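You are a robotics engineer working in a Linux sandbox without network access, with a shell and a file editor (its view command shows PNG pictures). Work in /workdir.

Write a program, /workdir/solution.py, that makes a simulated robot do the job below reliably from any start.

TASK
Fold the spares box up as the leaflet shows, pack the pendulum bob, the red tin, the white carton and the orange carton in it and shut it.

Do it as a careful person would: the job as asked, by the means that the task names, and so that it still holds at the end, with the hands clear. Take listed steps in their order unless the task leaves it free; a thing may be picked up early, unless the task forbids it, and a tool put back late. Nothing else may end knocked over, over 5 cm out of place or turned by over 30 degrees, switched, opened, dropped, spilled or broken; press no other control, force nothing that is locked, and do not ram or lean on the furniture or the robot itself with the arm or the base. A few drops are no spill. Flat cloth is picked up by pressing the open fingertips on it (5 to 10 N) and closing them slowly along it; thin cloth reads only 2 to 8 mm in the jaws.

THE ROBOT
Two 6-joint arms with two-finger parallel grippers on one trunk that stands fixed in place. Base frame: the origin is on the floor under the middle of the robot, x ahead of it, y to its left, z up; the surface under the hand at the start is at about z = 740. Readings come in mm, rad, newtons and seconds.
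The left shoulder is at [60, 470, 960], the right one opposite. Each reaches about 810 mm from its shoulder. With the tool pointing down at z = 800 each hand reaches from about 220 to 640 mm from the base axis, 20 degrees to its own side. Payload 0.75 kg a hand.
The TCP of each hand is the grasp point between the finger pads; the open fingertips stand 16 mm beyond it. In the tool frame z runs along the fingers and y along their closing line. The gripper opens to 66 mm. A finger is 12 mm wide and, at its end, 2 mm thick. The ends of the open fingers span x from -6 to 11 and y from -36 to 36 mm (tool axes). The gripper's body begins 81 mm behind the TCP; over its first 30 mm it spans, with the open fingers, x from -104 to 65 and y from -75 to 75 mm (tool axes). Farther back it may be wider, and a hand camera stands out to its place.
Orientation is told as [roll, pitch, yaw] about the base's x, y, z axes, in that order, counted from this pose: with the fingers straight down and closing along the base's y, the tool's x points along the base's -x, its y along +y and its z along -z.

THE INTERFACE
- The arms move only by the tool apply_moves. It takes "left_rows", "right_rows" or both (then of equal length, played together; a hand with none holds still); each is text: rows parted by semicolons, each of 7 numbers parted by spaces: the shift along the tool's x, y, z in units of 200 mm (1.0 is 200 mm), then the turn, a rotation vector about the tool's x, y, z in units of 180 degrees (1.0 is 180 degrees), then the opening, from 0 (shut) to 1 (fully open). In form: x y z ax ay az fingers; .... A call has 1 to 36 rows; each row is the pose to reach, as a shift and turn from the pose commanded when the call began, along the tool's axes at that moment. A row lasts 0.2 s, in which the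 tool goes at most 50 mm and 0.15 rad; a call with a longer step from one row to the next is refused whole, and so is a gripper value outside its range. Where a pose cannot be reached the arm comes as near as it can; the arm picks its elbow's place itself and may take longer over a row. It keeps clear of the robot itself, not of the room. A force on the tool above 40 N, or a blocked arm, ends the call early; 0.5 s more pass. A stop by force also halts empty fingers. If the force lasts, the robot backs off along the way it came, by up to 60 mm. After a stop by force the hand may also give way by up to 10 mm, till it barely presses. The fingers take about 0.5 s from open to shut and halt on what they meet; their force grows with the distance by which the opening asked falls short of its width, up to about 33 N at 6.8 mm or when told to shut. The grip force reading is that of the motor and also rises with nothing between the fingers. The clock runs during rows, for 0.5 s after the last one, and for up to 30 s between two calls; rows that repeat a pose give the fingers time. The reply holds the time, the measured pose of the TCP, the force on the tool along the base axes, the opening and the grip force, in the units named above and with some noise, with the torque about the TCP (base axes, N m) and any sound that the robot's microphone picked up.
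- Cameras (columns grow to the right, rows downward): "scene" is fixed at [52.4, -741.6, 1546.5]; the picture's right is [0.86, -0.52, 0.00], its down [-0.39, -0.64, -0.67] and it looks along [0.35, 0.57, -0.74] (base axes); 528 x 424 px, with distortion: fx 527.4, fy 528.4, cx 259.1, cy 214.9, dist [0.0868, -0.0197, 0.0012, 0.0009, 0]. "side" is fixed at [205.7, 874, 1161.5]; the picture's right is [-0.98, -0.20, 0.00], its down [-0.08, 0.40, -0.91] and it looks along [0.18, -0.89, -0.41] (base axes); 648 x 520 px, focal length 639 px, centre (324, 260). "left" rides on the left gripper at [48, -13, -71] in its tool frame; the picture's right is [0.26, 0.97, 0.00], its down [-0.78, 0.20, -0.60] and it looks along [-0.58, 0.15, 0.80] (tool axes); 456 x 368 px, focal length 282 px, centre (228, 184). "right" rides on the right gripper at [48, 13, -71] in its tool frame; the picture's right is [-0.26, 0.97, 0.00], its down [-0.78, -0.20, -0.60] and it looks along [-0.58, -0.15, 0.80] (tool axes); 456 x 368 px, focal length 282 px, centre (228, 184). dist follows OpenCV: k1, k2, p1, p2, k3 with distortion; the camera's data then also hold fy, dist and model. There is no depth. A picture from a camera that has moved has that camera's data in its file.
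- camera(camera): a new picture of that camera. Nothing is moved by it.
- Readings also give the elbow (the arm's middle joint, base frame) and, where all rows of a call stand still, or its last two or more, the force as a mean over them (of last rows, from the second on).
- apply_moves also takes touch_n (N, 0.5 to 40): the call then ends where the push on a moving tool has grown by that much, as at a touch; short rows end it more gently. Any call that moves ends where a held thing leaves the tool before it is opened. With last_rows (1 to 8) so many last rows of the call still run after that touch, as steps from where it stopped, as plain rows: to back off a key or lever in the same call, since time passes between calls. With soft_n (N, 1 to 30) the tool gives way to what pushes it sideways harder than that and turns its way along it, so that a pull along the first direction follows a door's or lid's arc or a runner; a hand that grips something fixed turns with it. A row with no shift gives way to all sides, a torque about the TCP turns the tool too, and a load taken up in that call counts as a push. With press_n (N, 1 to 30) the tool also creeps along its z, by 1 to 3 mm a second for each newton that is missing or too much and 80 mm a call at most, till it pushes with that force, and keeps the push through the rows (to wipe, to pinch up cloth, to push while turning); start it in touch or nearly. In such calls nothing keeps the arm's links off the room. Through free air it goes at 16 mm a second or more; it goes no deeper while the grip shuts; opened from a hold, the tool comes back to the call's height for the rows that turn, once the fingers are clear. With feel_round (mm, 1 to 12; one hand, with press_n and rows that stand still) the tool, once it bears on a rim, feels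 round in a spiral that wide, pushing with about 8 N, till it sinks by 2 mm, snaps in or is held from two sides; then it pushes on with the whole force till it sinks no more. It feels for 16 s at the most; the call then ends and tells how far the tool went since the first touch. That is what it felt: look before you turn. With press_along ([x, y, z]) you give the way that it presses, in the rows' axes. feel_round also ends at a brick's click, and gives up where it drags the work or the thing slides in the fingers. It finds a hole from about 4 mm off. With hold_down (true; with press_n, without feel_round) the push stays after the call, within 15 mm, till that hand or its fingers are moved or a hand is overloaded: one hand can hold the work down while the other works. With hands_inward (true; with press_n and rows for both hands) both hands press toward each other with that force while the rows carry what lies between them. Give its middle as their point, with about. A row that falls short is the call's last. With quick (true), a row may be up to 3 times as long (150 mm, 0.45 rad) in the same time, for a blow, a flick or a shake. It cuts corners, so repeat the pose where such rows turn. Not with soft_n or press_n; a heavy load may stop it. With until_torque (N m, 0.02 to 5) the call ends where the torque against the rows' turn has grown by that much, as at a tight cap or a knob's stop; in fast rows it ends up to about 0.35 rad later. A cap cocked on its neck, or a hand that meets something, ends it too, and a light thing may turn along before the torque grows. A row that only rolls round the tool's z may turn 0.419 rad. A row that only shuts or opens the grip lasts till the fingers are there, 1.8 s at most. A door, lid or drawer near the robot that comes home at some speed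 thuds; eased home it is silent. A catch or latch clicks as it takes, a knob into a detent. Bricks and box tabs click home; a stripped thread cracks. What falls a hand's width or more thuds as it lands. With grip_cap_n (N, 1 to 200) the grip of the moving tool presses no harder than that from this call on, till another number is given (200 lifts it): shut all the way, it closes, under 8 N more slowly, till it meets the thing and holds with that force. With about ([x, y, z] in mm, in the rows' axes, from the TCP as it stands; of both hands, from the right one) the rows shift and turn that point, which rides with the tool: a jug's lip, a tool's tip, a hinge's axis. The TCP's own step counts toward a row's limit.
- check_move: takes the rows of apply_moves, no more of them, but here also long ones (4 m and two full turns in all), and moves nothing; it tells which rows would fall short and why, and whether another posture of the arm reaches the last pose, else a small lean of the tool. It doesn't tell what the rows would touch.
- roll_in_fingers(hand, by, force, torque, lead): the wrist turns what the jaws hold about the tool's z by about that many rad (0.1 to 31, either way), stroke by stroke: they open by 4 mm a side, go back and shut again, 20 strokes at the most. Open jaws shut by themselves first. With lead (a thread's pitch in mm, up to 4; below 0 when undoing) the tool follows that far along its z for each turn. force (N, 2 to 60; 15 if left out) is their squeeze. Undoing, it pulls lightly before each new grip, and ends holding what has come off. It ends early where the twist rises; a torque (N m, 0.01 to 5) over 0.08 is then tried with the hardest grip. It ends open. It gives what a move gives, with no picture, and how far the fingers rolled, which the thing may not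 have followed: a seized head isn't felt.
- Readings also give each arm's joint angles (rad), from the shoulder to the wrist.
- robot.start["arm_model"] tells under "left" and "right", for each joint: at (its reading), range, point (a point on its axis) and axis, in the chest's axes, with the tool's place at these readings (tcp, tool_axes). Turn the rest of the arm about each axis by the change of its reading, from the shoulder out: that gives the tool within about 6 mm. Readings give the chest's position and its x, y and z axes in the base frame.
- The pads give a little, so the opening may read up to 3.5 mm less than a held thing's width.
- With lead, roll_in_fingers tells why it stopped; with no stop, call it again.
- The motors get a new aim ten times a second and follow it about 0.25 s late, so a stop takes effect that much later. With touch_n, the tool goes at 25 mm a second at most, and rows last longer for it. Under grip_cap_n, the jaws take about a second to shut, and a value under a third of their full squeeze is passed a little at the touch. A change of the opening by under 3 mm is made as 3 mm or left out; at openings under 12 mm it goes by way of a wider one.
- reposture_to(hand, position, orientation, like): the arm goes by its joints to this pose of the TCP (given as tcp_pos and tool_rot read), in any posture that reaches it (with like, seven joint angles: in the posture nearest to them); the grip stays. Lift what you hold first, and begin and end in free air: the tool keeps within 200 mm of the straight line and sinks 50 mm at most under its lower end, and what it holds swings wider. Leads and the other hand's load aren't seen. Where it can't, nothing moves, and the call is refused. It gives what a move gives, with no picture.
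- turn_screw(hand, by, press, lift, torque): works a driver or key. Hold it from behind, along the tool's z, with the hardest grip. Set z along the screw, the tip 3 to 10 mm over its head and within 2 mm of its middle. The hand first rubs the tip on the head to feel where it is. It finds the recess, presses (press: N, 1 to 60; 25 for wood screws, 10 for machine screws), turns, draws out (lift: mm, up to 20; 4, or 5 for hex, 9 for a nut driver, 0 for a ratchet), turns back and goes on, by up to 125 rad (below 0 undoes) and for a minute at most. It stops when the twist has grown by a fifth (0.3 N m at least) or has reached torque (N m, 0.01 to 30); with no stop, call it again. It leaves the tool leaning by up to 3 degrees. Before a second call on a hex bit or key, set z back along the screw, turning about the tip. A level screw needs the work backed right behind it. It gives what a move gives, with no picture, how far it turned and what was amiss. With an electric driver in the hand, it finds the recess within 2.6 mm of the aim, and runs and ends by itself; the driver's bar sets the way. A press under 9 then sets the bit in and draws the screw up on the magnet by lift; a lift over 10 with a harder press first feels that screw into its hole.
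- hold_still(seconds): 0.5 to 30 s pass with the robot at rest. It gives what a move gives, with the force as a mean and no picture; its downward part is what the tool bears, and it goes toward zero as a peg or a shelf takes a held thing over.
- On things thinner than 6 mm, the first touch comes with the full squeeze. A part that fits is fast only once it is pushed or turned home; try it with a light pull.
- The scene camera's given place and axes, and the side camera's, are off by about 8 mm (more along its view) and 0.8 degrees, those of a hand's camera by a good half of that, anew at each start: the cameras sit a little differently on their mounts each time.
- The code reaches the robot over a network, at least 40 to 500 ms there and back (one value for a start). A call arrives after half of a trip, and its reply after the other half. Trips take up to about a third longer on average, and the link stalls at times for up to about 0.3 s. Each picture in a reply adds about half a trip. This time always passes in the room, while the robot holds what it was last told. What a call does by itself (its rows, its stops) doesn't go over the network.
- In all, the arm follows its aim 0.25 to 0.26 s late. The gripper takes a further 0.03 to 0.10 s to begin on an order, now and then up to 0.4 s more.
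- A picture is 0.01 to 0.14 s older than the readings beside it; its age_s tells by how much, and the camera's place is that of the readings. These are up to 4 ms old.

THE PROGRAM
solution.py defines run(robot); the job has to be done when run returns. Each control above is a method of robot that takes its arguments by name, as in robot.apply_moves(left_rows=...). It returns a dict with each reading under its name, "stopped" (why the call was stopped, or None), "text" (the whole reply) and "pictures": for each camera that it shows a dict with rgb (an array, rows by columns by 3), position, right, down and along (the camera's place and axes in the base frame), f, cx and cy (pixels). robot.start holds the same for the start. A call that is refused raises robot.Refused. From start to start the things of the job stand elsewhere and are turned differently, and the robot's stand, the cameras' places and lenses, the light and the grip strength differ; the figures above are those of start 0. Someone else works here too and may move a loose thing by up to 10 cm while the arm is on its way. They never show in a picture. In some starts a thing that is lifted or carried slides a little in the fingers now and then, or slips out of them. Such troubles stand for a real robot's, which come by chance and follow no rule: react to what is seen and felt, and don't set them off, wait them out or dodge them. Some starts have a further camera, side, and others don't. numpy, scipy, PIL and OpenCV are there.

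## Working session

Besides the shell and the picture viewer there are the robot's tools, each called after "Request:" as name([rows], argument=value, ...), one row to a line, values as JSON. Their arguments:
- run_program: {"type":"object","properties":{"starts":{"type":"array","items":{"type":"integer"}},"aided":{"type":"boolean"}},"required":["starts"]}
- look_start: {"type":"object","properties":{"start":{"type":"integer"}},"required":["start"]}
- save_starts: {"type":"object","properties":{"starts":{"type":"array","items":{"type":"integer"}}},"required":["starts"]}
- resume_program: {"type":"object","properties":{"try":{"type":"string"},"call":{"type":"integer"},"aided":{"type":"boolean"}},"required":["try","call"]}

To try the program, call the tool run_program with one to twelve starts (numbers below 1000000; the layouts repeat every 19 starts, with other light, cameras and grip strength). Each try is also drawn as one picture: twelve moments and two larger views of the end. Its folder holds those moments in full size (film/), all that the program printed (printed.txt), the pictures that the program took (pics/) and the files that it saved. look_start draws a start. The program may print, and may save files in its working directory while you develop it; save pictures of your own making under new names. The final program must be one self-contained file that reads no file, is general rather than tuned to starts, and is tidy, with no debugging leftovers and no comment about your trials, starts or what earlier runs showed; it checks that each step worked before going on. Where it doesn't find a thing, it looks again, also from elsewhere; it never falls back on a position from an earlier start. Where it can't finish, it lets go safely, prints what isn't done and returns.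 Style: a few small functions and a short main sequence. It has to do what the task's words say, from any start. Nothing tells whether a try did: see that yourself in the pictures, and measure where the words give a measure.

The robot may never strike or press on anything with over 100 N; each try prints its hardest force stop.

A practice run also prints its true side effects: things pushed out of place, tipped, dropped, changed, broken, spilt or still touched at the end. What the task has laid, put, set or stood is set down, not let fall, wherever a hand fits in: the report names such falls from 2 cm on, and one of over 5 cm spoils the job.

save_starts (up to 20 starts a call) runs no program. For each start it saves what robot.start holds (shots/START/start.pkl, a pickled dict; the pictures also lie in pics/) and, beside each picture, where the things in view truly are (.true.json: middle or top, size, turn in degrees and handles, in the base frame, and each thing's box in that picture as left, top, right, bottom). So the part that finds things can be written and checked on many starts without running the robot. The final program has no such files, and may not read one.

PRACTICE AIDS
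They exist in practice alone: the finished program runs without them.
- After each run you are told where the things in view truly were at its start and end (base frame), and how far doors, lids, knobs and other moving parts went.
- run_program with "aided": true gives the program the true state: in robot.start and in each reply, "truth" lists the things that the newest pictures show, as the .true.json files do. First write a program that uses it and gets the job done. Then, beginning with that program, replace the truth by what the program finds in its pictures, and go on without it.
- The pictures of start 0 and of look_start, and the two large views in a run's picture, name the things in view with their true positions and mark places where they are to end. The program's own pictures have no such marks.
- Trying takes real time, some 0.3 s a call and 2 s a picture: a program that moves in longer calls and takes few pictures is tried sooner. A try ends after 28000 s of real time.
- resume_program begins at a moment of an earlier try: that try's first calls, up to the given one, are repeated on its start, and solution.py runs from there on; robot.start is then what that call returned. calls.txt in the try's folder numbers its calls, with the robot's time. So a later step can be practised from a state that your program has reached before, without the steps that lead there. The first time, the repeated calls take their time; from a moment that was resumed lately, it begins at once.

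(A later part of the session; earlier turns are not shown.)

```bash
cd /workdir && cat src/lid.py src/main.py src/look.py
```

```text
from fold import *


class Hold:
    """A hand that holds the box by its front wall."""

    def __init__(self, arm, box, aside):
        self.arm, self.box = arm, box
        self.R = min((aimed(flip * Y, turn(Y, -aside) @ -Z) for flip in (1, -1)), key=lambda R: arm.strain(hand(box.at(0, 83, 12), R, 0.5)))

    def __enter__(self):
        self.arm.travel(self.spot(0.55, 85), stay=True)
        self.arm.move(self.spot(0.55), self.spot(0.55), *[self.spot(0)] * 4, step=16)
        note("hold", self.arm)
        if not 5 < self.arm.width < 14:
            self.__exit__()
            raise Stuck("the front wall could not be gripped")
        return self

    def __exit__(self, *_):
        self.arm.move(self.spot(0), *[self.spot(0.55)] * 3, self.spot(0.55, 85), step=20, free=True)
        self.arm.rest()

    def spot(self, grip=0, lift=0, tilt=0, press=0):
        """The hand's Spot, with the box tilted about its back edge."""
        spot = hand(self.box.at(0, 83, 12 + lift), self.box.T[:3, :3] @ self.R, grip, 0, -Z * press)
        return spot._replace(T=frame(Z * tilt / 20) @ about(self.box.at(0, -86.5, 0), turn(self.box.along(1, 0, 0), tilt)) @ spot.T)

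    def drag(self, place):
        self.box = Box(frame((*place, TABLE)), self.box.angles)
        self.arm.move(self.spot(), self.spot(press=8), step=10)
        return self.box.T


def raise_lid(job):
    """Tip the box onto its back and forward again, which leaves the back wall and the lid raised."""
    for _ in range(3):
        place_box(job, FRONT)
        with Hold(job.right, job.box, 10) as hold:
            job.right.move(*[hold.spot(tilt=tilt) for tilt in range(14, 85, 14)], spin=4)
            note("tipped", job.right)
            job.right.move(*[hold.spot(tilt=tilt) for tilt in range(70, -1, -14)], spin=5)
            job.know(job.box.bent({"back wall": 27, "lid": 10}))
        job.see(job.right, -120, {"back wall": (0, 27, 48), "lid": (0, 10, 32)})
        if job.box.angles["back wall"] + job.box.angles["lid"] > 28:
            return
    raise Stuck("the lid could not be raised")


def twist_tab(arm, box, name, point, aslant, goal, rise):
    """Grip a wing or the flap at a point and twist it far round, so that it springs back square; the lid is let rise meanwhile."""
    start = box.angles[name]

    def spot(bend, width, back=0, lift=0):
        up = rise * max(bend, 0) / goal
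        T = box.bent({name: bend, "back wall": box.angles["back wall"] + up, "lid": box.angles["lid"] + 0.7 * up}).frames()[name]
        pointing = T[:3, :3] @ turn(Z, slant) @ Y
        return hand(put(T, (*point, CARD / 2)) - back * pointing + Z * lift, aimed(flip * T[:3, 2], pointing), width / GAP)
    for slant, flip in product(aslant * vec(1, 0.7, 0.4, 0), (1, -1)):
        way = [spot(bend, 0) for bend in np.linspace(start, goal, 24)]
        if arm.reaches(spot(start, 40, 40, 40), spot(start, 40, 40), *way):
            break
    arm.travel(spot(start, 40, 40, 40), spot(start, 40, 40))
    arm.move(spot(start, 40), *[spot(start, 0)] * 4, step=14)
    note("grip", arm)
    end = start
    if 0.8 < arm.width < 6:
        arm.move(*way, spin=7.5)
        note("twisted", arm)
        arm.rig.robot.hold_still(seconds=30)
        end = 0.55 * goal - 3
        arm.move(*[spot(bend, 0) for bend in np.linspace(goal - 7, end, 10)], spin=7.5)
    arm.move(*[spot(end, 26)] * 2, spin=7.5)
    arm.move(spot(end, 26, 50), free=True)


TABS = {"left lid wing": ((365, -55), (114, -268), 15, 165, 15), "right lid wing": ((385, -55), (-114, -268), -20, 165, 0),
        "lid flap": ((372, -55), (20, -324), -25, 142, -1.7)}


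def fold_tabs(job):
    """Fold the lid's wings and flap, and draw the box to where it is packed."""
    lid = {"back wall": (0, 24, 48), "lid": (0, 13, 32)}
    with Hold(job.left, job.box, 20) as hold:
        for name, (place, point, aslant, goal, rise) in TABS.items():
            square = 0.55 * goal
            job.know(Box(hold.drag(place), job.box.angles))
            job.see(job.right, -200)
            for _ in range(3):
                if job.box.angles[name] < square - 12:
                    twist_tab(job.right, job.box, name, point, aslant, goal, rise)
                    job.see(job.right, -200, {name: (-10, square, 110), **lid})
            if job.box.angles[name] < square - 12:
                raise Stuck(f"the {name} is not folded")
        job.right.rest()
        job.know(Box(hold.drag(PACKING), job.box.angles))
    job.see(job.left, 0)


class Lid:
    """Spots at which the right hand pushes the lid and the left one steadies the box or tucks the flap in."""

    def __init__(self, job):
        self.box, self.u, self.v = job.box, job.box.along(1, 0, 0), job.box.along(0, 1, 0)
        self.flip = min((1, -1), key=lambda flip: job.left.strain(hand(self.box.at(0, 84, 48), aimed(flip * self.v, lean(-self.v, 45)), 0)))

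    def push(self, wall, lid, along, pitch, force=0, clear=0):
        """Two fingertips on the lid's back, so far along it, with the back wall and the lid at these angles."""
        T = self.box.bent({"back wall": wall, "lid": lid}).frames()["lid"]
        R = max((aimed(flip * self.u, lean(self.v, 90 - pitch)) for flip in (1, -1)), key=lambda axes: axes[2, 0])
        return hand(put(T, (0, -135.7 - along, -4 - clear)), R, 0.3, 0, T[:3, 2] * force)

    def steady(self, back=0, push=(0, 0)):
        """The fingers astride the front wall's outer edge."""
        R = aimed(self.flip * self.v, turn(Z, 15) @ lean(-self.v, 45))
        return hand(self.box.at(0, 83.5, 47.5) - back * R[:, 2], R, 11 / GAP, 0, self.box.along(0, *push))

    def tuck(self, lid, flap, force=0, clear=0):
        """A fingertip on the flap's face."""
        T = self.box.bent({"back wall": 90, "lid": lid, "lid flap": flap}).frames()["lid flap"]
        return hand(put(T, (0, -322.7, -clear)), aimed(self.flip * self.v, lean(-self.v, 36)), 0, -self.flip, -self.v * force)


def shut_lid(job):
    """Push the back wall up, then the lid over, steering the flap inside the front wall."""
    left, right, lid = job.left, job.right, Lid(job)
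    wall, top = job.box.angles["back wall"], job.box.angles["lid"]
    left.travel(lid.steady(60), stay=True)
    left.move(lid.steady(10), lid.steady(), lid.steady(0, (0, -6)), lid.steady(0, (-2, -10)), step=10)
    note("steady", left)
    under = lid.push(wall, top, 135, 20, clear=12)
    right.travel(under._replace(T=frame(-70 * lid.v + 15 * Z) @ under.T))
    right.move(under, step=14)
    for way in PUSHES:
        right.move(lid.push(*way), step=8)
        note(f"push {way[:3]}", right)
    left.move(lid.steady(), lid.steady(18), step=10)
    job.rig.move({right: [lid.push(90, 68, 92, 60, 3)], left: [lid.tuck(68, 80, 0, 20)]}, step=4)
    left.move(lid.tuck(68, 80), lid.tuck(68, 108, 4), step=4)
    note("tuck", left)
    job.rig.move({right: [lid.push(90, angle, 92, 60, 4) for angle in (71, 74, 77, 80)], left: [lid.tuck(angle, 108, 4) for angle in (71, 74, 77, 80)]},
                 step=4)
    note("tucked", left)
    left.move(lid.tuck(78, 90, 0, 30), raised(lid.tuck(78, 90, 0, 60), TABLE + 130), step=8, free=True)
    right.move(lid.push(90, 86, 92, 60, 5), lid.push(90, 90, 92, 60, 5), lid.push(90, 90, 92, 60, 10), step=4)
    note("pressed", right)
    right.move(lid.push(90, 90, 92, 60), lid.push(90, 90, 92, 60, 0, 10), step=4)
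    right.move(lid.push(90, 90, 92, 60, 0, 90), free=True)


PUSHES = [(40, 20, 132, 24, 1), (52, 30, 115, 30, 1), (55, 38, 70, 35, 1), (58, 36, 10, 36, 2), (75, 28, 3, 38, 4), (90, 25, 3, 42, 5), (90, 35, 25, 45, 5),
          (90, 48, 45, 50, 5), (90, 58, 55, 55, 4), (90, 58, 75, 58, 3), (90, 60, 95, 60, 3), (90, 62, 92, 60, 3)]


def shut(job):
    job.see(job.right, -100)
    shut_lid(job)
    job.left.rest()
    job.see(job.right, 0, {"back wall": (40, 88, 88), "lid": (31, 91, 91)})
    job.right.rest()
    if job.box.angles["back wall"] + job.box.angles["lid"] < 172:
        raise Stuck("the lid is not shut")
from lid import *


def fold_sides(job):
    job.see(job.right, -30)
    fold_side(job, "left side", FAR_SIDE, 146)
    fold_side(job, "right side", NEAR_SIDE, 139)


def fold_all_ears(job):
    place_box(job, BACK_EARS)
    fold_ears(job, "back", job.right, Pin(job.left, job.box, 60, 40), -70)
    lift_inner_wall(job)
    place_box(job, FRONT)
    fold_ears(job, "front", job.left, Pin(job.right, job.box, -35, 30), 90)


STEPS = [calibrate_arms, clear_table, fold_sides, fold_all_ears, fold_front, raise_lid, fold_tabs, pack, shut]


def let_go(rig):
    for arm in (rig.left, rig.right):
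        loose = Spot(arm.pose, max(arm.grip, min(arm.width / GAP + 0.2, 1)))
        arm.move(loose, loose, raised(loose, rig.headroom + 30), step=20, free=True)


def run(robot):
    job = Job(robot)
    for number, step in enumerate(STEPS):
        try:
            step(job)
        except (Stuck, robot.Refused) as reason:
            print(f"Stopped, as {reason}. Not done:", ", ".join(left.__name__.replace("_", " ") for left in STEPS[number:]))
            return let_go(job.rig)
    print("The box is folded, packed and shut.")
from things import *

HANDY = {"left": vec(340, 260, 950), "right": vec(340, -400, 950)}
TURNS = [(-70, 10, -20), (-60, -10, 25), (-25, 30, 0), (-10, -15, -30), (10, -15, 30), (25, 30, 0), (60, -10, -25), (70, 10, 20)]


class Job:
    """The robot, its cameras, and what it knows of the box."""

    def __init__(self, robot):
        self.rig = Rig(robot)
        self.left, self.right = self.rig.left, self.rig.right
        self.gains = {name: cast_of(picture["rgb"]) for name, picture in robot.start["pictures"].items()}
        self.box = None

    def view(self, name):
        return View(self.rig.robot.camera(camera=name)["pictures"][name], self.gains[name], getattr(self.rig, name, None))

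    def look(self, arm, target, turns, distance=330):
        """Views of a target between the open fingers, with the wrist at about each yaw, pitch and roll."""
        views, sight = [], arm.mount[:3, :3] @ turn(X, 6) @ Z
        for yaw, pitch, roll in turns:
            R = turn(Z, heading(arm.out_to(target)) + yaw) @ turn(Y, pitch) @ turn(X, roll) @ aimed(Y)
            wish = np.clip(target - R @ (sight * distance + arm.mount[:3, 3]), (280, -999, self.rig.headroom + 30), (470, 999, 1150))
            for retreat in np.arange(0, 0.8, 0.08):
                place = wish + retreat * (HANDY[arm.side] - wish)
                swivel = Rotation.align_vectors([unit(target - place - R @ arm.mount[:3, 3])], [R @ sight])[0].as_matrix()
                spot = Spot(frame(place, swivel @ R), 1)
                if arm.reaches(spot):
                    arm.travel(spot)
                    views.append(self.view(arm.side))
                    break
        return views

    def know(self, box):
        self.box = box
        self.rig.headroom = max(np.vstack(box.outlines())[:, 2].max() + 50, TABLE + 100)

    def see(self, arm, v, doubts=()):
        """Look at the box about v and bring its place and creases up to date; doubts gives creases' least, likely and greatest angles."""
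        doubts = dict(doubts)
        self.know(self.box.bent({name: angles[1] for name, angles in doubts.items()}))
        box, views = self.box, []
        for turns in ([(-35, 12, 0), (35, 12, 0)], [(0, 25, 0), (60, 5, 15)], [(-60, 5, -15), (0, -10, 0)]):
            views = views[-1:] + self.look(arm, box.at(0, v, 20), turns)
            for lost in (False, True):
                box = search_box(views, self.box.angles) if lost else box
                fit = refit(views, box, {name: angles[::2] for name, angles in doubts.items()})
                card, mat = overlap(views, fit.box)
                note("see", fit, card, mat, lost)
                if sum(fit.matched.values()) > 90 and mat < 0.012 * card:
                    return self.know(Box(level(fit.box.T), fit.box.angles))
        raise Stuck("the box is not to be seen as it should be")


def calibrate_arms(job):
    """Find the flat blank and learn from it how far the arms' readings are off."""
    views = [job.view("scene"), job.view("right")]
    job.know(search_box(views + job.look(job.right, vec(400, -280, TABLE), [(-30, 10, 0), (30, 10, 0)], 400)))
    for _ in range(3):
        sightings = []
        for arm, v in ((job.right, -40), (job.left, 20)):
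            fits = [(view, fit_box([view], search_box([view]), FREE)) for view in job.look(arm, job.box.at(0, v, 0), TURNS, 310)]
            note("sighted", fits)
            sightings += [(view, fit) for view, fit in fits if sum(fit.matched.values()) > 100]
        if min(sum(view.arm is arm for view, _ in sightings) for arm in (job.left, job.right)) >= 4:
            box, misses = calibrate(sightings)
            job.know(box)
            note("calibrated", misses)
            if np.percentile(misses, 80) < 2:
                return
    raise Stuck("the flat blank is not to be found")
```

```bash
cd /workdir && cat src/carry.py src/things.py
```

```text
from look import *

EVERYWHERE = (vec(190, -330, 0), vec(780, 620, 0))
SURVEY = [("left", (440, 90)), ("left", (390, 400)), ("right", (560, -90))]
PARKING = (vec(305, 250, 0), vec(520, 600, 0))
MIDDLE = (vec(305, 20, 0), vec(520, 250, 0))
CELLS = {"orange carton": (-32, -46), "white carton": (42, -36), "pendulum bob": (-33, 25), "red tin": (34, 35)}
Grasp = namedtuple("Grasp", "arm thing R width cost")


def survey(job, places=SURVEY):
    """What lies on the table."""
    views = []
    for side, place in places:
        views += job.look(getattr(job.rig, side), vec(*place, TABLE), [(-40, -3, 0), (40, -3, 0)], 380)
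    return Scene(views, job.box)


def locate(job, name, scene):
    """Where a thing lies; if it is not in the scene, look again."""
    thing = scene.find(name, *EVERYWHERE)
    for place in product((330, 560), (-150, 150, 420)):
        if thing:
            return thing
        arm = job.left if place[1] > 0 else job.right
        thing = Scene(job.look(arm, vec(*place, TABLE), [(-60, 0, 0), (0, 0, 0), (60, 0, 0)]), job.box).find(name, *EVERYWHERE)
    if not thing:
        raise Stuck(f"the {name} is not to be found")
    return thing


def look_closely(job, arm, thing):
    scene = Scene(job.look(arm, thing.place, [(-45, 0, 0), (45, 0, 0)], 250), job.box)
    return scene.find(thing.name, thing.place - 130, thing.place + 130)


class Room:
    """How far each place on the table is from anything other than the thing to be moved."""

    def __init__(self, scene, box, thing):
        self.points = grid(*EVERYWHERE, 4, TABLE)
        taken = np.uint8(~(scene.solid(self.points, (12,)) < 0.4))
        kind, local = KINDS[thing.name], (self.points - thing.place) @ turn(Z, thing.yaw)
        taken[(abs(local[..., 0]) < kind.length / 2 + 14) & (abs(local[..., 1]) < kind.width / 2 + 9)] = 0
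        self.to_things = 4 * cv2.distanceTransform(1 - taken, cv2.DIST_L2, 5)
        for outline in box.outlines():
            cv2.fillPoly(taken, [np.int32((outline - EVERYWHERE[0])[:, :2] / 4)], 1)
        self.to_any = 4 * cv2.distanceTransform(1 - taken, cv2.DIST_L2, 5)

    def crowding(self, spot):
        """By how many mm the fingertips and the hand's low parts come too near to things."""
        body = put(spot.T, HULL[4:])
        tips = [tip_of(spot.T, spot.grip, finger) for finger in (1, -1)]
        points = np.vstack([tips, body[body[:, 2] < TABLE + 58]])
        free = np.nan_to_num(sample(self.to_things, (points[None, :, :2] - EVERYWHERE[0][:2]) / 4)[0], nan=99)
        return np.maximum(np.where(np.arange(len(points)) < 2, 12, 25) - free, 0).sum()

    def places(self, low, high):
        """Free places between two corners, the ones near the first corner first."""
        points, free = self.points[::5, ::5].reshape(-1, 3), self.to_any[::5, ::5].ravel()
        good = (free > 48) & np.all((points[:, :2] > low[:2]) & (points[:, :2] < high[:2]), 1)
        cost = np.linalg.norm((points - low)[:, :2] * (1, 0.5), axis=1) + 6 * np.maximum(66 - free, 0)
        return points[good][np.argsort(cost[good])]


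def at_thing(place, R, opening, lift=0):
    """The Spot that has the fingertips astride a thing."""
    return hand(place + Z * (4.5 + lift) + 4.5 * R[:, 2] * (1, 1, 0), R, min(opening / GAP, 1))


def grasps(arm, thing, room, slants=(0, 10, 20, 30, 38, 45), square=False):
    """The ways in which an arm can take a thing, the best first."""
    kind = KINDS[thing.name]
    if kind.length > kind.width:
        ways = [(90 + skew, kind.width, abs(skew)) for skew in ((0,) if square else (0, -14, 14, -28, 28))]
        ways += [] if square or kind.length > GAP - 5 else [(0, kind.length, 45)]
    else:
        ways = [(angle, kind.width, ((angle - 90) / 12) ** 2 * ("bob" in thing.name)) for angle in (range(30, 151, 15) if "bob" in thing.name else range(0, 180, 15))]
    found = []
    for (angle, width, cost), slant, flip, side in product(ways, slants, (1, -1), (1, -1)):
        closing = turn(Z, thing.yaw + angle) @ X
        R = aimed(flip * closing, lean(side * np.cross(Z, closing), slant))
        spot = at_thing(thing.place, R, width + 20)
        cost += slant + 3 * room.crowding(spot) + 2 * max(abs(heading(-R[:, 0] @ turn(Z, heading(arm.out_to(thing.place))))) / 20 - 3, 0)
        found.append(Grasp(arm, thing, R, width, cost))
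    for grasp in sorted(found, key=lambda grasp: grasp.cost):
        if arm.reaches(*[at_thing(thing.place + unit(arm.out_to(thing.place)) * 8, grasp.R, GAP, lift) for lift in (0, 70)]):
            yield grasp


def holds(grasp):
    return abs(grasp.arm.width - grasp.width + 1) < 5.5 and grasp.arm.read("grasp_force") > 3


def carry(grasp, place, yaw, height):
    """Take a thing, carry it at a height, turn it by yaw and set it down at a place; false if it was missed or lost."""
    arm, start, wide = grasp.arm, grasp.thing.place, grasp.width + 20
    arm.travel(at_thing(start, grasp.R, wide, 70))
    arm.move(*[at_thing(start, grasp.R, wide)] * 2, *[at_thing(start, grasp.R, 0)] * 4, step=14)
    note("grasp", arm)
    here, R = start, grasp.R
    if holds(grasp):
        arm.move(at_thing(start, R, 0, height), step=20, free=True)
    if holds(grasp):
        here, R = place, turn(Z, yaw) @ R
        arm.travel(at_thing(place, R, 0, height), over=0)
    done = holds(grasp)
    if done:
        arm.move(*[at_thing(place, R, 0, 0.5)] * 2, step=10)
        done = holds(grasp)
        note("set", arm)
    loose = Spot(arm.pose, min((grasp.width + 9) / GAP, 1))
    arm.move(loose, loose, loose, at_thing(here, R, loose.grip * GAP, 80), step=20, free=True)
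    return done


def set_aside(job, scene, thing):
    """Carry a thing to the left hand's side of the table, or nearer to it if that hand cannot take it upright."""
    room = Room(scene, job.box, thing)
    best = [next(grasps(arm, thing, room), None) for arm in (job.left, job.right)]
    if not any(best):
        raise Stuck(f"the {thing.name} is out of reach")
    arm = min(filter(None, best), key=lambda grasp: grasp.cost + 25 * (grasp.arm is job.right)).arm
    thing = look_closely(job, arm, thing)
    for grasp in grasps(arm, thing, room) if thing else ():
        upright = arm is job.left and grasp.R[2, 2] < -0.9
        for place in room.places(*(PARKING if upright else MIDDLE))[:40]:
            yaw = heading(arm.out_to(place) @ turn(Z, heading(arm.out_to(thing.place))))
            down = at_thing(place, turn(Z, yaw) @ grasp.R, grasp.width + 9)
            if room.crowding(down) == 0 and arm.reaches(down, raised(down, TABLE + 100)):
                note("aside", grasp, place)
                return carry(grasp, place, yaw, 58)


def clear_table(job):
    """Bring the things to be packed out of the way of the folding."""
    for _ in range(14):
        scene = survey(job)
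        things = [locate(job, name, scene) for name in KINDS]
        astray = [thing for thing in things if thing.place[1] < PARKING[0][1] - 15 or thing.place[0] > PARKING[1][0] + 15]
        if not astray:
            return
        set_aside(job, scene, min(astray, key=lambda thing: np.linalg.norm(job.left.out_to(thing.place))))
    raise Stuck("the things could not be set aside")


def put_in(job, scene, thing):
    """Carry a thing to its cell in the box."""
    arm, room = job.left, Room(scene, job.box, thing)
    thing = look_closely(job, arm, thing)
    place = job.box.at(*CELLS[thing.name], CARD) if thing else None
    for grasp in grasps(arm, thing, room, (0, 8, 16), square=True) if thing else ():
        for yaw in heading(job.box.along(1, 0, 0)) - heading(grasp.R[:, 1]) + vec(0, 180):
            down = at_thing(place, turn(Z, yaw) @ grasp.R, grasp.width + 9)
            if arm.strain(down, raised(down, TABLE + 105), down._replace(T=frame(unit(arm.out_to(place)) * 8) @ down.T)) < 2.4:
                note("pack", grasp, place)
                return carry(grasp, place, yaw, 68)
    return False


def packed(job):
    """The names of the things that lie in the box."""
    scene = Scene(job.look(job.left, job.box.at(0, 0, 20), [(-50, 8, 0), (0, 15, 0), (50, 8, 0)], 280), job.box)
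    found = [scene.find(name, job.box.at(0, 0, 0) - 110, job.box.at(0, 0, 0) + 110, 0.4) for name in KINDS]
    return [thing.name for thing in found if thing and abs(put(inv(job.box.T), thing.place)[:2]).max() < 70]


def pack(job):
    inside = []
    for _ in range(10):
        missing = [name for name in CELLS if name not in inside]
        if not missing:
            return
        scene = survey(job, SURVEY[:2])
        thing = locate(job, missing[0], scene)
        job.see(job.left, 0)
        if not put_in(job, scene, thing) and thing.place[1] < PARKING[0][1] - 15:
            set_aside(job, scene, thing)
        inside = packed(job)
    raise Stuck("not everything could be packed")
from sight import *

Kind = namedtuple("Kind", "length width heights hues")
KINDS = {
    "pendulum bob": Kind(55, 55, (9,), (70, 105)),
    "red tin": Kind(52, 52, (3, 19), (-25, 30)),
    "orange carton": Kind(60, 45, (3, 20), (33, 70)),
    "white carton": Kind(75, 30, (19,), None),
}
Thing = namedtuple("Thing", "name place yaw")
CARD_CHROMA, WHITE_CHROMA = vec(0.17, 0.22), vec(-0.02, -0.08)


def oddness(view, box):
    """How surely each pixel shows something that is neither mat nor box."""
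    least, hidden = view.rgb.min(2), np.isnan(view.warmth)
    usual = cv2.medianBlur(np.uint8(np.where(hidden, np.median(least[~hidden]), least).clip(0, 255)), 151)
    off_mat = np.maximum((view.warmth - 0.05) / 0.3, (np.log((least + 4) / (usual + 4.0)) - 0.25) / 0.3)
    off_card = np.minimum((np.linalg.norm(view.chroma - CARD_CHROMA, axis=2) - 0.12) / 0.12, (view.warmth - MAT / 2) / 0.1)
    on_box = cv2.dilate(view.covered(box.outlines()), np.ones((5, 5))) > 0
    return np.float32(np.where(on_box, off_card, off_mat).clip(0, 1))


def seen_mean(maps):
    """The mean of maps where they show anything."""
    count = np.isfinite(maps).sum(0)
    return np.float32(np.nansum(maps, 0) / np.where(count, count, np.nan))


def template(kind, yaw, step):
    """Weights that add up to one over a thing's shape and to minus one round it."""
    offsets = np.arange(-round(48 / step), round(48 / step) + 1) * step
    along, across, _ = np.moveaxis(np.stack(np.meshgrid(offsets, offsets, 0), -1)[:, :, 0] @ turn(Z, yaw), -1, 0)
    outside = np.hypot(along, across) - kind.width / 2
    if kind.length > kind.width:
        outside = np.maximum(abs(along) - kind.length / 2, abs(across) - kind.width / 2)
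    inner, ring = (np.clip(0.5 - (outside - rim) / step, 0, 1) for rim in (0, 7))
    return np.float32(inner / inner.sum() - (ring - inner) / (ring - inner).sum())


class Scene:
    """What some views show of the loose things on the table."""

    def __init__(self, views, box):
        self.views, self.odd = views, [oddness(view, box) for view in views]

    def solid(self, points, heights):
        """How surely something fills the room over points of the table, at all of these heights."""
        return seen_mean([np.min([view.rectified(odd, points + Z * height) for height in heights], 0) for view, odd in zip(self.views, self.odd)])

    def colour(self, points, blur):
        """The strength and hue of the colour at points; the views with least glare count most."""
        tints = [view.rectified(view.chroma, points) - WHITE_CHROMA for view in self.views]
        tints = np.array([cv2.GaussianBlur(np.nan_to_num(tint), (0, 0), blur) for tint in tints])
        weights = np.sum(tints ** 2, -1, keepdims=True) + 1e-6
        red, yellow = np.moveaxis(np.sum(tints * weights, 0) / weights.sum(0), -1, 0)
        return np.hypot(red, yellow), np.arctan2(yellow, red) / DEG

    def match(self, kind, points, yaws):
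        """The score, place and turn at which a kind's shape and colour fit best."""
        step, found = points[0, 1, 0] - points[0, 0, 0], []
        solid = np.nan_to_num(self.solid(points, kind.heights), nan=0.3)
        strength, hue = self.colour(points + Z * kind.heights[-1], 7 / step)
        coloured = strength < 0.2 if kind.hues is None else (strength > 0.15) & (kind.hues[0] < hue) & (hue < kind.hues[1])
        for yaw in yaws if kind.length > kind.width else (0,):
            _, score, _, (column, row) = cv2.minMaxLoc(cv2.filter2D(solid, -1, template(kind, yaw, step)) * coloured)
            found.append((score, points[row, column], yaw))
        return max(found, key=lambda hit: hit[0])

    def find(self, name, low, high, enough=0.55):
        """The thing of that name between two corners on the table, or None."""
        kind = KINDS[name]
        _, place, yaw = self.match(kind, grid(low, high, 3, TABLE), range(0, 180, 10))
        score, place, yaw = self.match(kind, grid(place - 56, place + 56, 1, TABLE), range(yaw - 8, yaw + 9))
        if name == "pendulum bob":
            tab = self.solid(place + np.array([[(r * np.cos(a), r * np.sin(a), 0) for a in np.arange(0, 360, 5) * DEG] for r in (32, 35)]), (9,))
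            yaw = 5 * np.argmax(sum(np.roll(np.nansum(tab, 0), shift) for shift in (-2, -1, 0, 1, 2)))
        note("find", name, place, yaw, score)
        return Thing(name, place, yaw) if score > enough else None
```

```bash
cd /workdir && cat src/sight.py && cat old/close2.py | head -80
```

```text
from core import *
from scipy.optimize import least_squares

CARD = 3.0
MAT, BROWN = -0.5, 0.39
FINGER = np.array([(x, y, z) for z, xs, thick in ((20, (-7, 12), 6), (-45, (-26, 19), 24)) for x in xs for y in (-3, thick)], float)
SIDE = [(86.5, -83.3), (136, -83.3), (136, 83.3), (86.5, 83.3)]
EAR = [(88.5, 83.3), (134.3, 83.3), (134.3, 122), (124.5, 142), (88.5, 142)]
WING = [(82, -293), (124, -278), (124, -190), (116, -172), (107, -159), (95, -148.5), (82, -143)]


def mirrored(outline, u=-1, v=1):
    return [(a * u, b * v) for a, b in outline]


def whole(half):
    return half + mirrored(half)[::-1]


Panel = namedtuple("Panel", "parent crease axis outline")
PANELS = {
    "base": Panel(None, (0, 0), X, whole([(86.5, -86.5), (86.5, 86.5)])),
    "left side": Panel("base", (86.5, 0), -Y, SIDE),
    "right side": Panel("base", (-86.5, 0), Y, mirrored(SIDE)),
    "left front ear": Panel("left side", (0, 83.3), X, EAR),
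    "right front ear": Panel("right side", (0, 83.3), X, mirrored(EAR)),
    "left back ear": Panel("left side", (0, -83.3), -X, mirrored(EAR, 1, -0.995)),
    "right back ear": Panel("right side", (0, -83.3), -X, mirrored(EAR, -1, -0.995)),
    "front wall": Panel("base", (0, 86.5), X, whole([(86, 86.5), (86, 135.5)])),
    "wall top": Panel("front wall", (0, 135.5), X, whole([(83.5, 135.5), (83.5, 142.3)])),
    "inner wall": Panel("wall top", (0, 142.3), X, whole([(83.5, 142.3), (80.5, 189.5), (64, 189.5), (62, 193), (33, 193), (31, 189.5)])),
    "back wall": Panel("base", (0, -86.5), -X, whole([(85, -135.7), (85, -86.5)])),
    "lid": Panel("back wall", (0, -135.7), -X, whole([(82.5, -299.7), (82.5, -135.7)])),
    "left lid wing": Panel("lid", (82, 0), -Y, WING),
    "right lid wing": Panel("lid", (-82, 0), Y, mirrored(WING)),
    "lid flap": Panel("lid", (0, -299.7), -X, whole([(66, -341), (78, -299.7)])),
}
CREASES = list(PANELS)[1:]


class Box:
    """The spares box: where its base lies, and how many degrees each crease is folded."""

    def __init__(self, T, angles=()):
        self.T, self.angles = T, {**dict.fromkeys(CREASES, 0.0), **dict(angles)}

    def bent(self, angles):
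        return Box(self.T, {**self.angles, **angles})

    def outlines(self):
        return [put(T, [(*corner, CARD / 2) for corner in PANELS[name].outline]) for name, T in self.frames().items()]

    def frames(self):
        found = {"base": self.T}
        for name in CREASES:
            panel = PANELS[name]
            found[name] = found[panel.parent] @ about(vec(*panel.crease, CARD / 2), turn(panel.axis, self.angles[name]))
        return found

    def at(self, *point):
        return put(self.T, point)

    def along(self, *direction):
        return self.T[:3, :3] @ vec(*direction)


def rim(outline, step=4):
    """Points round an outline, and the way it runs at each."""
    corners = np.array([(*corner, 0) for corner in outline], float)
    points, ways = [], []
    for a, b in zip(corners, np.roll(corners, -1, 0)):
        count = int(np.linalg.norm(b - a) / step) + 1
        points += [a + (b - a) * t for t in (np.arange(count) + 0.5) / count]
        ways += [unit(b - a)] * count
    return np.array(points), np.array(ways)


RIMS = {name: rim(panel.outline) for name, panel in PANELS.items()}


def cast_of(rgb):
    """The gains that take a camera's colour cast out, judged by the blue mat."""
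    logs = np.log(cv2.GaussianBlur(rgb.astype(np.float32), (0, 0), 1.5) + 4)
    red, green = logs[..., 0] - logs[..., 2], logs[..., 1] - logs[..., 2]
    blue = (red < -0.08) & (green < 0) & (rgb.max(2) > 60)
    blue &= abs(red - np.median(red[blue])) < 0.12
    return np.exp(vec(MAT - np.median(red[blue]), 0.7 * MAT - np.median(green[blue]), 0)).astype(np.float32)


class View:
    """A picture, and the place it was taken from."""

    def __init__(self, picture, gains, arm=None):
        self.picture, self.arm, self.q = picture, arm, arm.q if arm else None
        self.T = arm.eye(self.q) if arm else camera_frame(picture)
        self.rgb = cv2.GaussianBlur(picture["rgb"].astype(np.float32), (0, 0), 0.7) * gains
        self.chroma = -np.diff(np.log(self.rgb + 4)) * (self.rgb.max(2, keepdims=True) > 25)
        for side in (1, -1) if arm else ():
            finger = put(arm.truly(self.q)[0], (FINGER + Y * arm.width / 2) * (1, side, 1))
            self.chroma[self.covered([finger]) > 0] = np.nan
        self.warmth = self.chroma.sum(2)
        self.card = np.float32(abs(self.warmth - BROWN) < 0.22) - (self.warmth < MAT / 2)

    def covered(self, shapes):
        """The pixels that convex shapes cover, each given by its corners."""
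        mask = np.zeros(self.rgb.shape[:2], np.float32)
        for pixels in map(self.project, shapes):
            pixels = pixels[np.isfinite(pixels[:, 0])]
            if len(pixels):
                cv2.fillConvexPoly(mask, cv2.convexHull(np.int32((pixels - 0.5) * 8)), 1, shift=3)
        return mask

    def rectified(self, image, points):
        return sample(image, self.project(points))

    def project(self, points):
        """Pixels of points; not a number for those far out of view."""
        local = put(inv(self.T), points)
        x, y = np.moveaxis(local[..., :2] / np.where(local[..., 2:] > 15, local[..., 2:], np.nan), -1, 0)
        k1, k2, p1, p2, k3 = self.picture.get("dist", np.zeros(5))
        r = np.where(x * x + y * y < (1.5 if k1 else 30), x * x + y * y, np.nan)
        bulge = 1 + r * (k1 + r * (k2 + r * k3))
        x, y = x * bulge + 2 * p1 * x * y + p2 * (r + 2 * x * x), y * bulge + 2 * p2 * x * y + p1 * (r + 2 * y * y)
        c = self.picture
        return np.stack([x * c["f"] + c["cx"], y * c.get("fy", c["f"]) + c["cy"]], -1)


def sample(image, pixels):
    at = np.nan_to_num(pixels - 0.5, nan=-9).astype(np.float32)
    return cv2.remap(image, at[..., 0], at[..., 1], cv2.INTER_LINEAR, borderValue=(np.nan,) * 3)


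def grid(low, high, step, z):
    x, y = np.meshgrid(np.arange(low[0], high[0], step), np.arange(low[1], high[1], step))
    return np.stack([x, y, np.full_like(x, z)], -1).astype(float)


def search_box(views, angles=(), step=4.0):
    """Lay the box's outline over the pictures at every turn, layer by layer, and give the place where it covers most card."""
    table, half = grid((-150, -1050), (1000, 550), step, TABLE + CARD), int(370 / step)
    layers = {}
    for outline in Box(np.eye(4), angles).outlines():
        layers.setdefault(int(outline[:, 2].mean() // 30), []).append(outline)
    seen = {k: sum(np.nan_to_num(view.rectified(view.card, table + Z * (np.vstack(layer)[:, 2].mean() - CARD / 2))) for view in views)
            for k, layer in layers.items()}
    found = []
    for yaw in np.arange(-75, 76, 3):
        shapes = {k: np.zeros((2 * half + 1,) * 2, np.float32) for k in layers}
        for k, layer in layers.items():
            for outline in layer:
                cv2.fillPoly(shapes[k], [np.int32(np.round((outline @ turn(Z, yaw).T)[:, :2] / step + half))], 1)
        shapes[0] -= (cv2.dilate(shapes[0], np.ones((13, 13))) - shapes[0]) * (len(layers) == 1)
        scores = sum(cv2.filter2D(seen[k], -1, shapes[k], borderType=cv2.BORDER_CONSTANT) for k in layers)
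        _, score, _, (column, row) = cv2.minMaxLoc(scores)
        found.append((score, frame(table[row, column] - CARD * Z, turn(Z, yaw))))
    return Box(max(found, key=lambda pair: pair[0])[1], angles)


def overlap(views, box):
    """How many pixels of card and how many of mat the box covers in the views."""
    outlines = box.outlines()
    shown = np.concatenate([view.card[view.covered(outlines) > 0] for view in views])
    return np.sum(shown > 0), np.sum(shown < 0)


def silhouette(view, box):
    """Points of the box that should stand out against the background: their panels, places and outward ways in the picture."""
    slabs, found = [], []
    for name, T in box.frames().items():
        points, ways = RIMS[name]
        lower = 1.8 if T[2, 2] > 0.99 else 0.5
        faces = put(T, [points + lower * Z, points + CARD * Z])
        slabs.append(faces.reshape(-1, 3))
        pixels = view.project(faces)
        run = view.project(faces[0] + ways @ T[:3, :3].T) - pixels[0]
        length = np.linalg.norm(run, axis=1)
        good = np.isfinite(pixels.sum((0, 2))) & (length > 0.25)
        for sign in (1, -1):
            out = sign * run[good, ::-1] * (1, -1) / length[good, None]
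            upper = ((pixels[1] - pixels[0])[good] * out).sum(1) > 0
            found.append((np.full(len(out), name), np.where(upper[:, None], faces[1, good], faces[0, good]), out))
    names, points, out = map(np.concatenate, zip(*found))
    if not len(names):
        return names, points, out
    free = (sample(view.covered(slabs), view.project(points)[:, None] + vec(2, 4, 6)[:, None] * out[:, None]) < 0.5).all(1)
    return names[free], points[free], out[free]


def edge_offsets(view, pixels, out, reach):
    """How far out from each pixel the card gives way to the mat; not a number where it doesn't."""
    steps = np.arange(-reach - 3, reach + 3.1, 0.5)
    line = pixels[:, None] + steps[:, None] * out[:, None]
    warmth, excess = np.nan_to_num(sample(view.warmth, line)), sample(view.rgb[..., 0] - view.rgb[..., 2], line)
    crossing = (warmth[:, :-12] > 0.15) & (warmth[:, 12:] < -0.2)
    score = crossing * (warmth[:, 5:-7] - warmth[:, 7:-5]) * np.exp(-0.5 * (steps[6:-6] / reach) ** 2)
    first = score.argmax(1)
    window = np.take_along_axis(excess, first[:, None] + np.arange(13), 1)
    card, mat = window[:, 1:3].mean(1, keepdims=True), window[:, -3:-1].mean(1, keepdims=True)
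    offsets = steps[first + 2] - 0.25 + 0.5 * np.clip((window[:, 2:11] - mat) / (card - mat + 1e-6), 0, 1).sum(1)
    return np.where(score.max(1) > 0.04, offsets, np.nan)


def edge_equations(view, box, reach, without):
    """The measured offsets of the silhouette, and how they depend on the box's pose and creases."""
    names, points, out = silhouette(view, box)
    if not len(names):
        return np.zeros((0, 6 + len(CREASES))), np.zeros(0), names
    pixels, frames = view.project(points), box.frames()
    slope = np.stack([((view.project(points + 0.1 * axis) - pixels) * out).sum(1) * 10 for axis in np.eye(3)], 1)
    local = slope @ box.T[:3, :3]
    J = np.hstack([local, np.cross(put(inv(box.T), points), local), np.zeros((len(points), len(CREASES)))])
    for name in set(names):
        mine = names == name
        while name != "base":
            panel, T = PANELS[name], frames[name]
            lever = points[mine] - put(T, (*panel.crease, CARD / 2))
            J[mine, 6 + CREASES.index(name)] = (np.cross(T[:3, :3] @ panel.axis, lever) * slope[mine]).sum(1)
            name = panel.parent
    unwanted = J[:, [6 + CREASES.index(name) for name in without]].any(1)
    return np.nan_to_num(J), np.where(unwanted, np.nan, edge_offsets(view, pixels, out, reach)), names


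Fit = namedtuple("Fit", "box spread matched")
FREE = vec(40, 40, 40, 0.1, 0.1, 0.1)
ON_TABLE = vec(15, 15, 0.7, 0.003, 0.003, 0.08)


def fit_box(views, box, doubt=ON_TABLE, loose=(), without=(), reaches=(20, 14, 9, 6, 4, 3)):
    """Fit the box to its outline in the views, without what hangs on some creases; loose names the creases that may give, with degrees."""
    prior = np.r_[doubt, [dict(loose).get(name, 0.01) * DEG for name in CREASES]] ** -2.0
    x, fitted = np.zeros(len(prior)), box
    for reach in reaches:
        J, offsets, names = map(np.concatenate, zip(*[edge_equations(view, fitted, reach, without) for view in views]))
        r, step, blur = np.nan_to_num(offsets), np.zeros(len(x)), max(0.6, reach / 5)
        for widen in (4, 2, 1, 1, 1):
            weight = np.isfinite(offsets) / (1 + ((r - J @ step) / (blur * widen)) ** 2) / (3 * blur) ** 2
            H = J.T @ (J * weight[:, None]) + np.diag(prior)
            step = np.linalg.solve(H, J.T @ (weight * r) - prior * x)
        x += step
        fitted = Box(box.T @ twist(x), {name: box.angles[name] + x[6 + k] / DEG for k, name in enumerate(CREASES)})
    return Fit(fitted, np.linalg.inv(H), Counter(names[abs(offsets - J @ step) < 1.2]))


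def refit(views, box, doubts):
    """Fit the box anew; the creases in doubt are first tried through their ranges of angles, the expected ones winning a tie."""
    def merit(angles):
        card, mat = overlap(views, fitted.bent(angles))
        return card - 2 * mat - 3 * sum(abs(angle - box.angles[name]) for name, angle in angles.items())
    loose = {name: 8 if name in doubts else 3 for name, angle in box.angles.items() if abs(angle) > 2 or name in doubts}
    widest = box.bent({name: low for name, (low, _) in doubts.items()})
    fitted = Box(fit_box(views, widest, loose=loose, without=doubts).box.T, box.angles)
    coarse = product(*[np.linspace(*ends, 6) for ends in doubts.values()])
    best = max([{name: box.angles[name] for name in doubts}, *(dict(zip(doubts, angles)) for angles in coarse)], key=merit)
    for name, (low, high) in [*doubts.items()] * 2:
        best = max(({**best, name: angle} for angle in np.arange(low, high + 1, 4)), key=merit)
    return fit_box(views, fitted.bent(best), loose=loose, reaches=(12, 8, 5, 3))


ARM_DOUBT = np.r_[vec(2, 0.5, 0.5, 3, 3, 3) * DEG, 8, 8, 4, vec(0.4, 0.4) * DEG, 4, 4, 4, vec(0.4, 0.4, 0.4) * DEG]


def calibrate(sightings):
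    """Find each arm's errors from views of the flat blank and their fits; give the blank, and by how much each view disagrees."""
    arms = list(dict.fromkeys(view.arm for view, _ in sightings))
    floor = np.diag(vec(0.6, 0.6, 0.6, 0.002, 0.002, 0.002) ** 2)
    terms = [(view, inv(fit.box.T) @ view.T, np.linalg.cholesky(np.linalg.inv(fit.spread[:6, :6] + floor)).T) for view, fit in sightings]
    start = level(sightings[0][1].box.T)

    def unpack(x):
        return dict(zip(arms, x[:-3].reshape(-1, 17) * ARM_DOUBT)), start @ twist([100 * x[-3], 100 * x[-2], 0, 0, 0, x[-1]])

    def misses(x):
        errors, place = unpack(x)
        return np.concatenate([x] + [weight @ untwist(seen @ inv(view.arm.eye(view.q, errors[view.arm])) @ place) for view, seen, weight in terms])

    best = least_squares(misses, np.zeros(17 * len(arms) + 3), loss="soft_l1", f_scale=2, max_nfev=20)
    errors, place = unpack(best.x)
    for arm in arms:
        arm.errors = errors[arm]
    return Box(place), np.sqrt(np.mean(best.fun[len(best.x):].reshape(-1, 6) ** 2, 1))


def level(T):
    """The same place, laid flat on the table."""
    return frame((*T[:2, 3], TABLE), turn(Z, heading(T[:3, 0])))
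import sys; sys.path.insert(0,'/workdir')
from aid import *
from work import *
import work
DV=0
@guard
def run(s):
    d=Dev(s,('076_start14',546)); R,L=d.R,d.L; hook(d); s.hide=('RF','LF','RS','LS','F','RB','LB','T','I','LW','RW'); n=work.note
    d.cam='scene'; d.arm=R; box=d.box; v=box.along(0,1,0); u=box.along(1,0,0)
    SG=1 if aimed(u,lean(v,60))[2,0]>0 else -1
    def spot(B,LID,at,pitch,push=0,clear=0):
        T=Box(box.T,{'back wall':B,'lid':LID}).frames()['lid']
        return hand(put(T,(0,-135.7-at,-4-clear)),aimed(SG*u,lean(v,90-pitch)),0.3,0,T[:3,2]*push)
    k=1 if L.pose[:3,1]@v>0 else -1
    fence=lambda at,z,push=0,sl=36: hand(box.at(0,at+DV,z),aimed(k*v,lean(-v,sl)),0,-k,-v*push)
    R.move(spot(90,58,75,58,3),spot(90,60,95,60,3),step=6); n('lid','slid')
    R.move(spot(90,62,92,60,3),step=6); n('lid','eased')
    def tuck(LID,FL,push=0,clear=0):
        T=Box(box.T,{'back wall':90,'lid':LID,'lid flap':FL}).frames()['lid flap']
        return hand(put(T,(0,-299.7-23,-clear)),aimed(k*v,lean(-v,36)),0,-k,-v*push)
    L.move(fence(95,57,0,45),fence(115,70),step=10); d.arm=L; n('lid','back'); d.arm=R
    d.rig.move({R:[spot(90,68,92,60,3)],L:[tuck(68,80,0,20)]},step=4); n('lid',67); d.arm=L
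    L.move(tuck(68,80),tuck(68,108,4),step=4); n('lid','fence')
    for LID in (71,74,77,80):
        d.rig.move({R:[spot(90,LID,92,60,4)],L:[tuck(LID,108,4)]},step=4); n('lid',LID)
    d.arm=R; R.move(spot(90,83,92,60,4),step=4); n('lid',83)
    L.move(fence(110,62),fence(140,110),step=8,free=True); n('lid','horn off')
    for w in (90,86,92,60,5),(90,90,92,60,5),(90,90,92,60,12):
        R.move(spot(*w),step=4); n('lid',w)
    R.move(spot(90,90,92,60),spot(90,90,92,60,0,10),step=4)
    R.move(spot(90,90,92,60,0,90),free=True); n('lid','up')
```

Request:
resume_program(try="091_start10", call=454, aided=true)

```text
start 10: the program ran to its end; ended at 1949 s after 362 calls; force stops 0; side effects: none; picture: runs/095_start10/film.png
truly, at the start (base frame, mm): spares box middle [401.0, -394.0, 741.0], turned 145.0 degrees; pendulum bob middle [571.0, -166.0, 749.0], turned 122.0 degrees; spares box inside top [400.0, -395.0, 743.0], turned 145.0 degrees; red tin middle [492.0, -25.0, 749.0], turned 122.0 degrees; white carton middle [353.0, 233.0, 749.0], turned 93.0 degrees; orange carton middle [323.0, 72.0, 750.0], turned -86.0 degrees; spares box back wall middle [337.0, -485.0, 741.0], turned to -0.0 degrees (shut 90.0, open 0.0); spares box right side middle [311.0, -330.0, 741.0], turned to 0.0 degrees (shut 90.0, open 0.0); spares box left side middle [492.0, -458.0, 741.0], turned to 0.0 degrees (shut 90.0, open 0.0); spares box right back ear middle [247.0, -420.0, 741.0], turned to 0.0 degrees (shut 90.0, open 0.0); spares box front wall middle [466.0, -303.0, 741.0], turned to -0.0 degrees (shut 90.0, open 0.0); spares box left back ear middle [428.0, -548.0, 741.0], turned to 0.0 degrees (shut 90.0, open 0.0); pendulum spider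 middle [452.0, 180.0, 765.0], turned -92.0 degrees; spares box wall top middle [482.0, -280.0, 741.0], turned to -0.0 degrees (shut 90.0, open 0.0); spares box right front ear middle [376.0, -238.0, 741.0], turned to -0.0 degrees (shut 90.0, open 0.0); spares box left front ear middle [557.0, -366.0, 741.0], turned to -0.0 degrees (shut 90.0, open 0.0)
truly, at the end (base frame, mm): spares box middle [368.0, 50.0, 741.0], turned 179.0 degrees; pendulum bob middle [335.0, 71.0, 752.0], turned -176.0 degrees; spares box inside top [368.0, 48.0, 743.0], turned 179.0 degrees; red tin middle [401.0, 93.0, 752.0], turned 131.0 degrees; white carton middle [408.0, 16.0, 752.0], turned 89.0 degrees; orange carton middle [334.0, 4.0, 753.0], turned -90.0 degrees; yellow carton middle [310.0, -785.0, 750.0], turned -10.0 degrees; spares box wall top middle [369.0, 133.0, 791.0], turned to 82.9 degrees (shut 90.0, open 0.0); pendulum spider middle [452.0, 180.0, 765.0], turned -92.0 degrees; spares box right front ear middle [311.0, 134.0, 766.0], turned to 89.6 degrees (shut 90.0, open 0.0); spares box front wall middle [369.0, 137.0, 766.0], turned to 89.5 degrees (shut 90.0, open 0.0); spares box inner wall middle [369.0, 130.0, 767.0], turned to 96.2 degrees (shut 90.0, open 0.0); spares box lid flap middle [368.0, 125.0, 773.0], turned to 87.7 degrees (shut 90.0, open 0.0); green carton middle [450.0, -790.0, 749.0], turned 7.0 degrees; spares box left front ear middle [426.0, 133.0, 766.0], turned to 89.6 degrees (shut 90.0, open 0.0); hour four tile middle [595.0, 505.0, 745.0], turned -112.0 degrees
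truly, parts that move: spares box back wall turns from 90 (shut) to 0 (open) degrees: -0 at the start, -0.3 to 90.6 on the way, 87.3 at the end; spares box right side turns from 90 (shut) to 0 (open) degrees: 0 at the start, 0 to 90.2 on the way, 89.6 at the end; spares box left side turns from 90 (shut) to 0 (open) degrees: 0 at the start, 0 to 91 on the way, 89.6 at the end; spares box right back ear turns from 90 (shut) to 0 (open) degrees: 0 at the start, 0 to 93.6 on the way, 89.4 at the end; spares box front wall turns from 90 (shut) to 0 (open) degrees: -0 at the start, -0 to 90.7 on the way, 89.5 at the end; spares box left back ear turns from 90 (shut) to 0 (open) degrees: 0 at the start, 0 to 91.8 on the way, 89.4 at the end; spares box wall top turns from 90 (shut) to 0 (open) degrees: -0 at the start, -0.1 to 98.9 on the way, 82.9 at the end; spares box right front ear turns from 90 (shut) to 0 (open) degrees: -0 at the start, -0 to 95.4 on the way, 89.6 at the end
```

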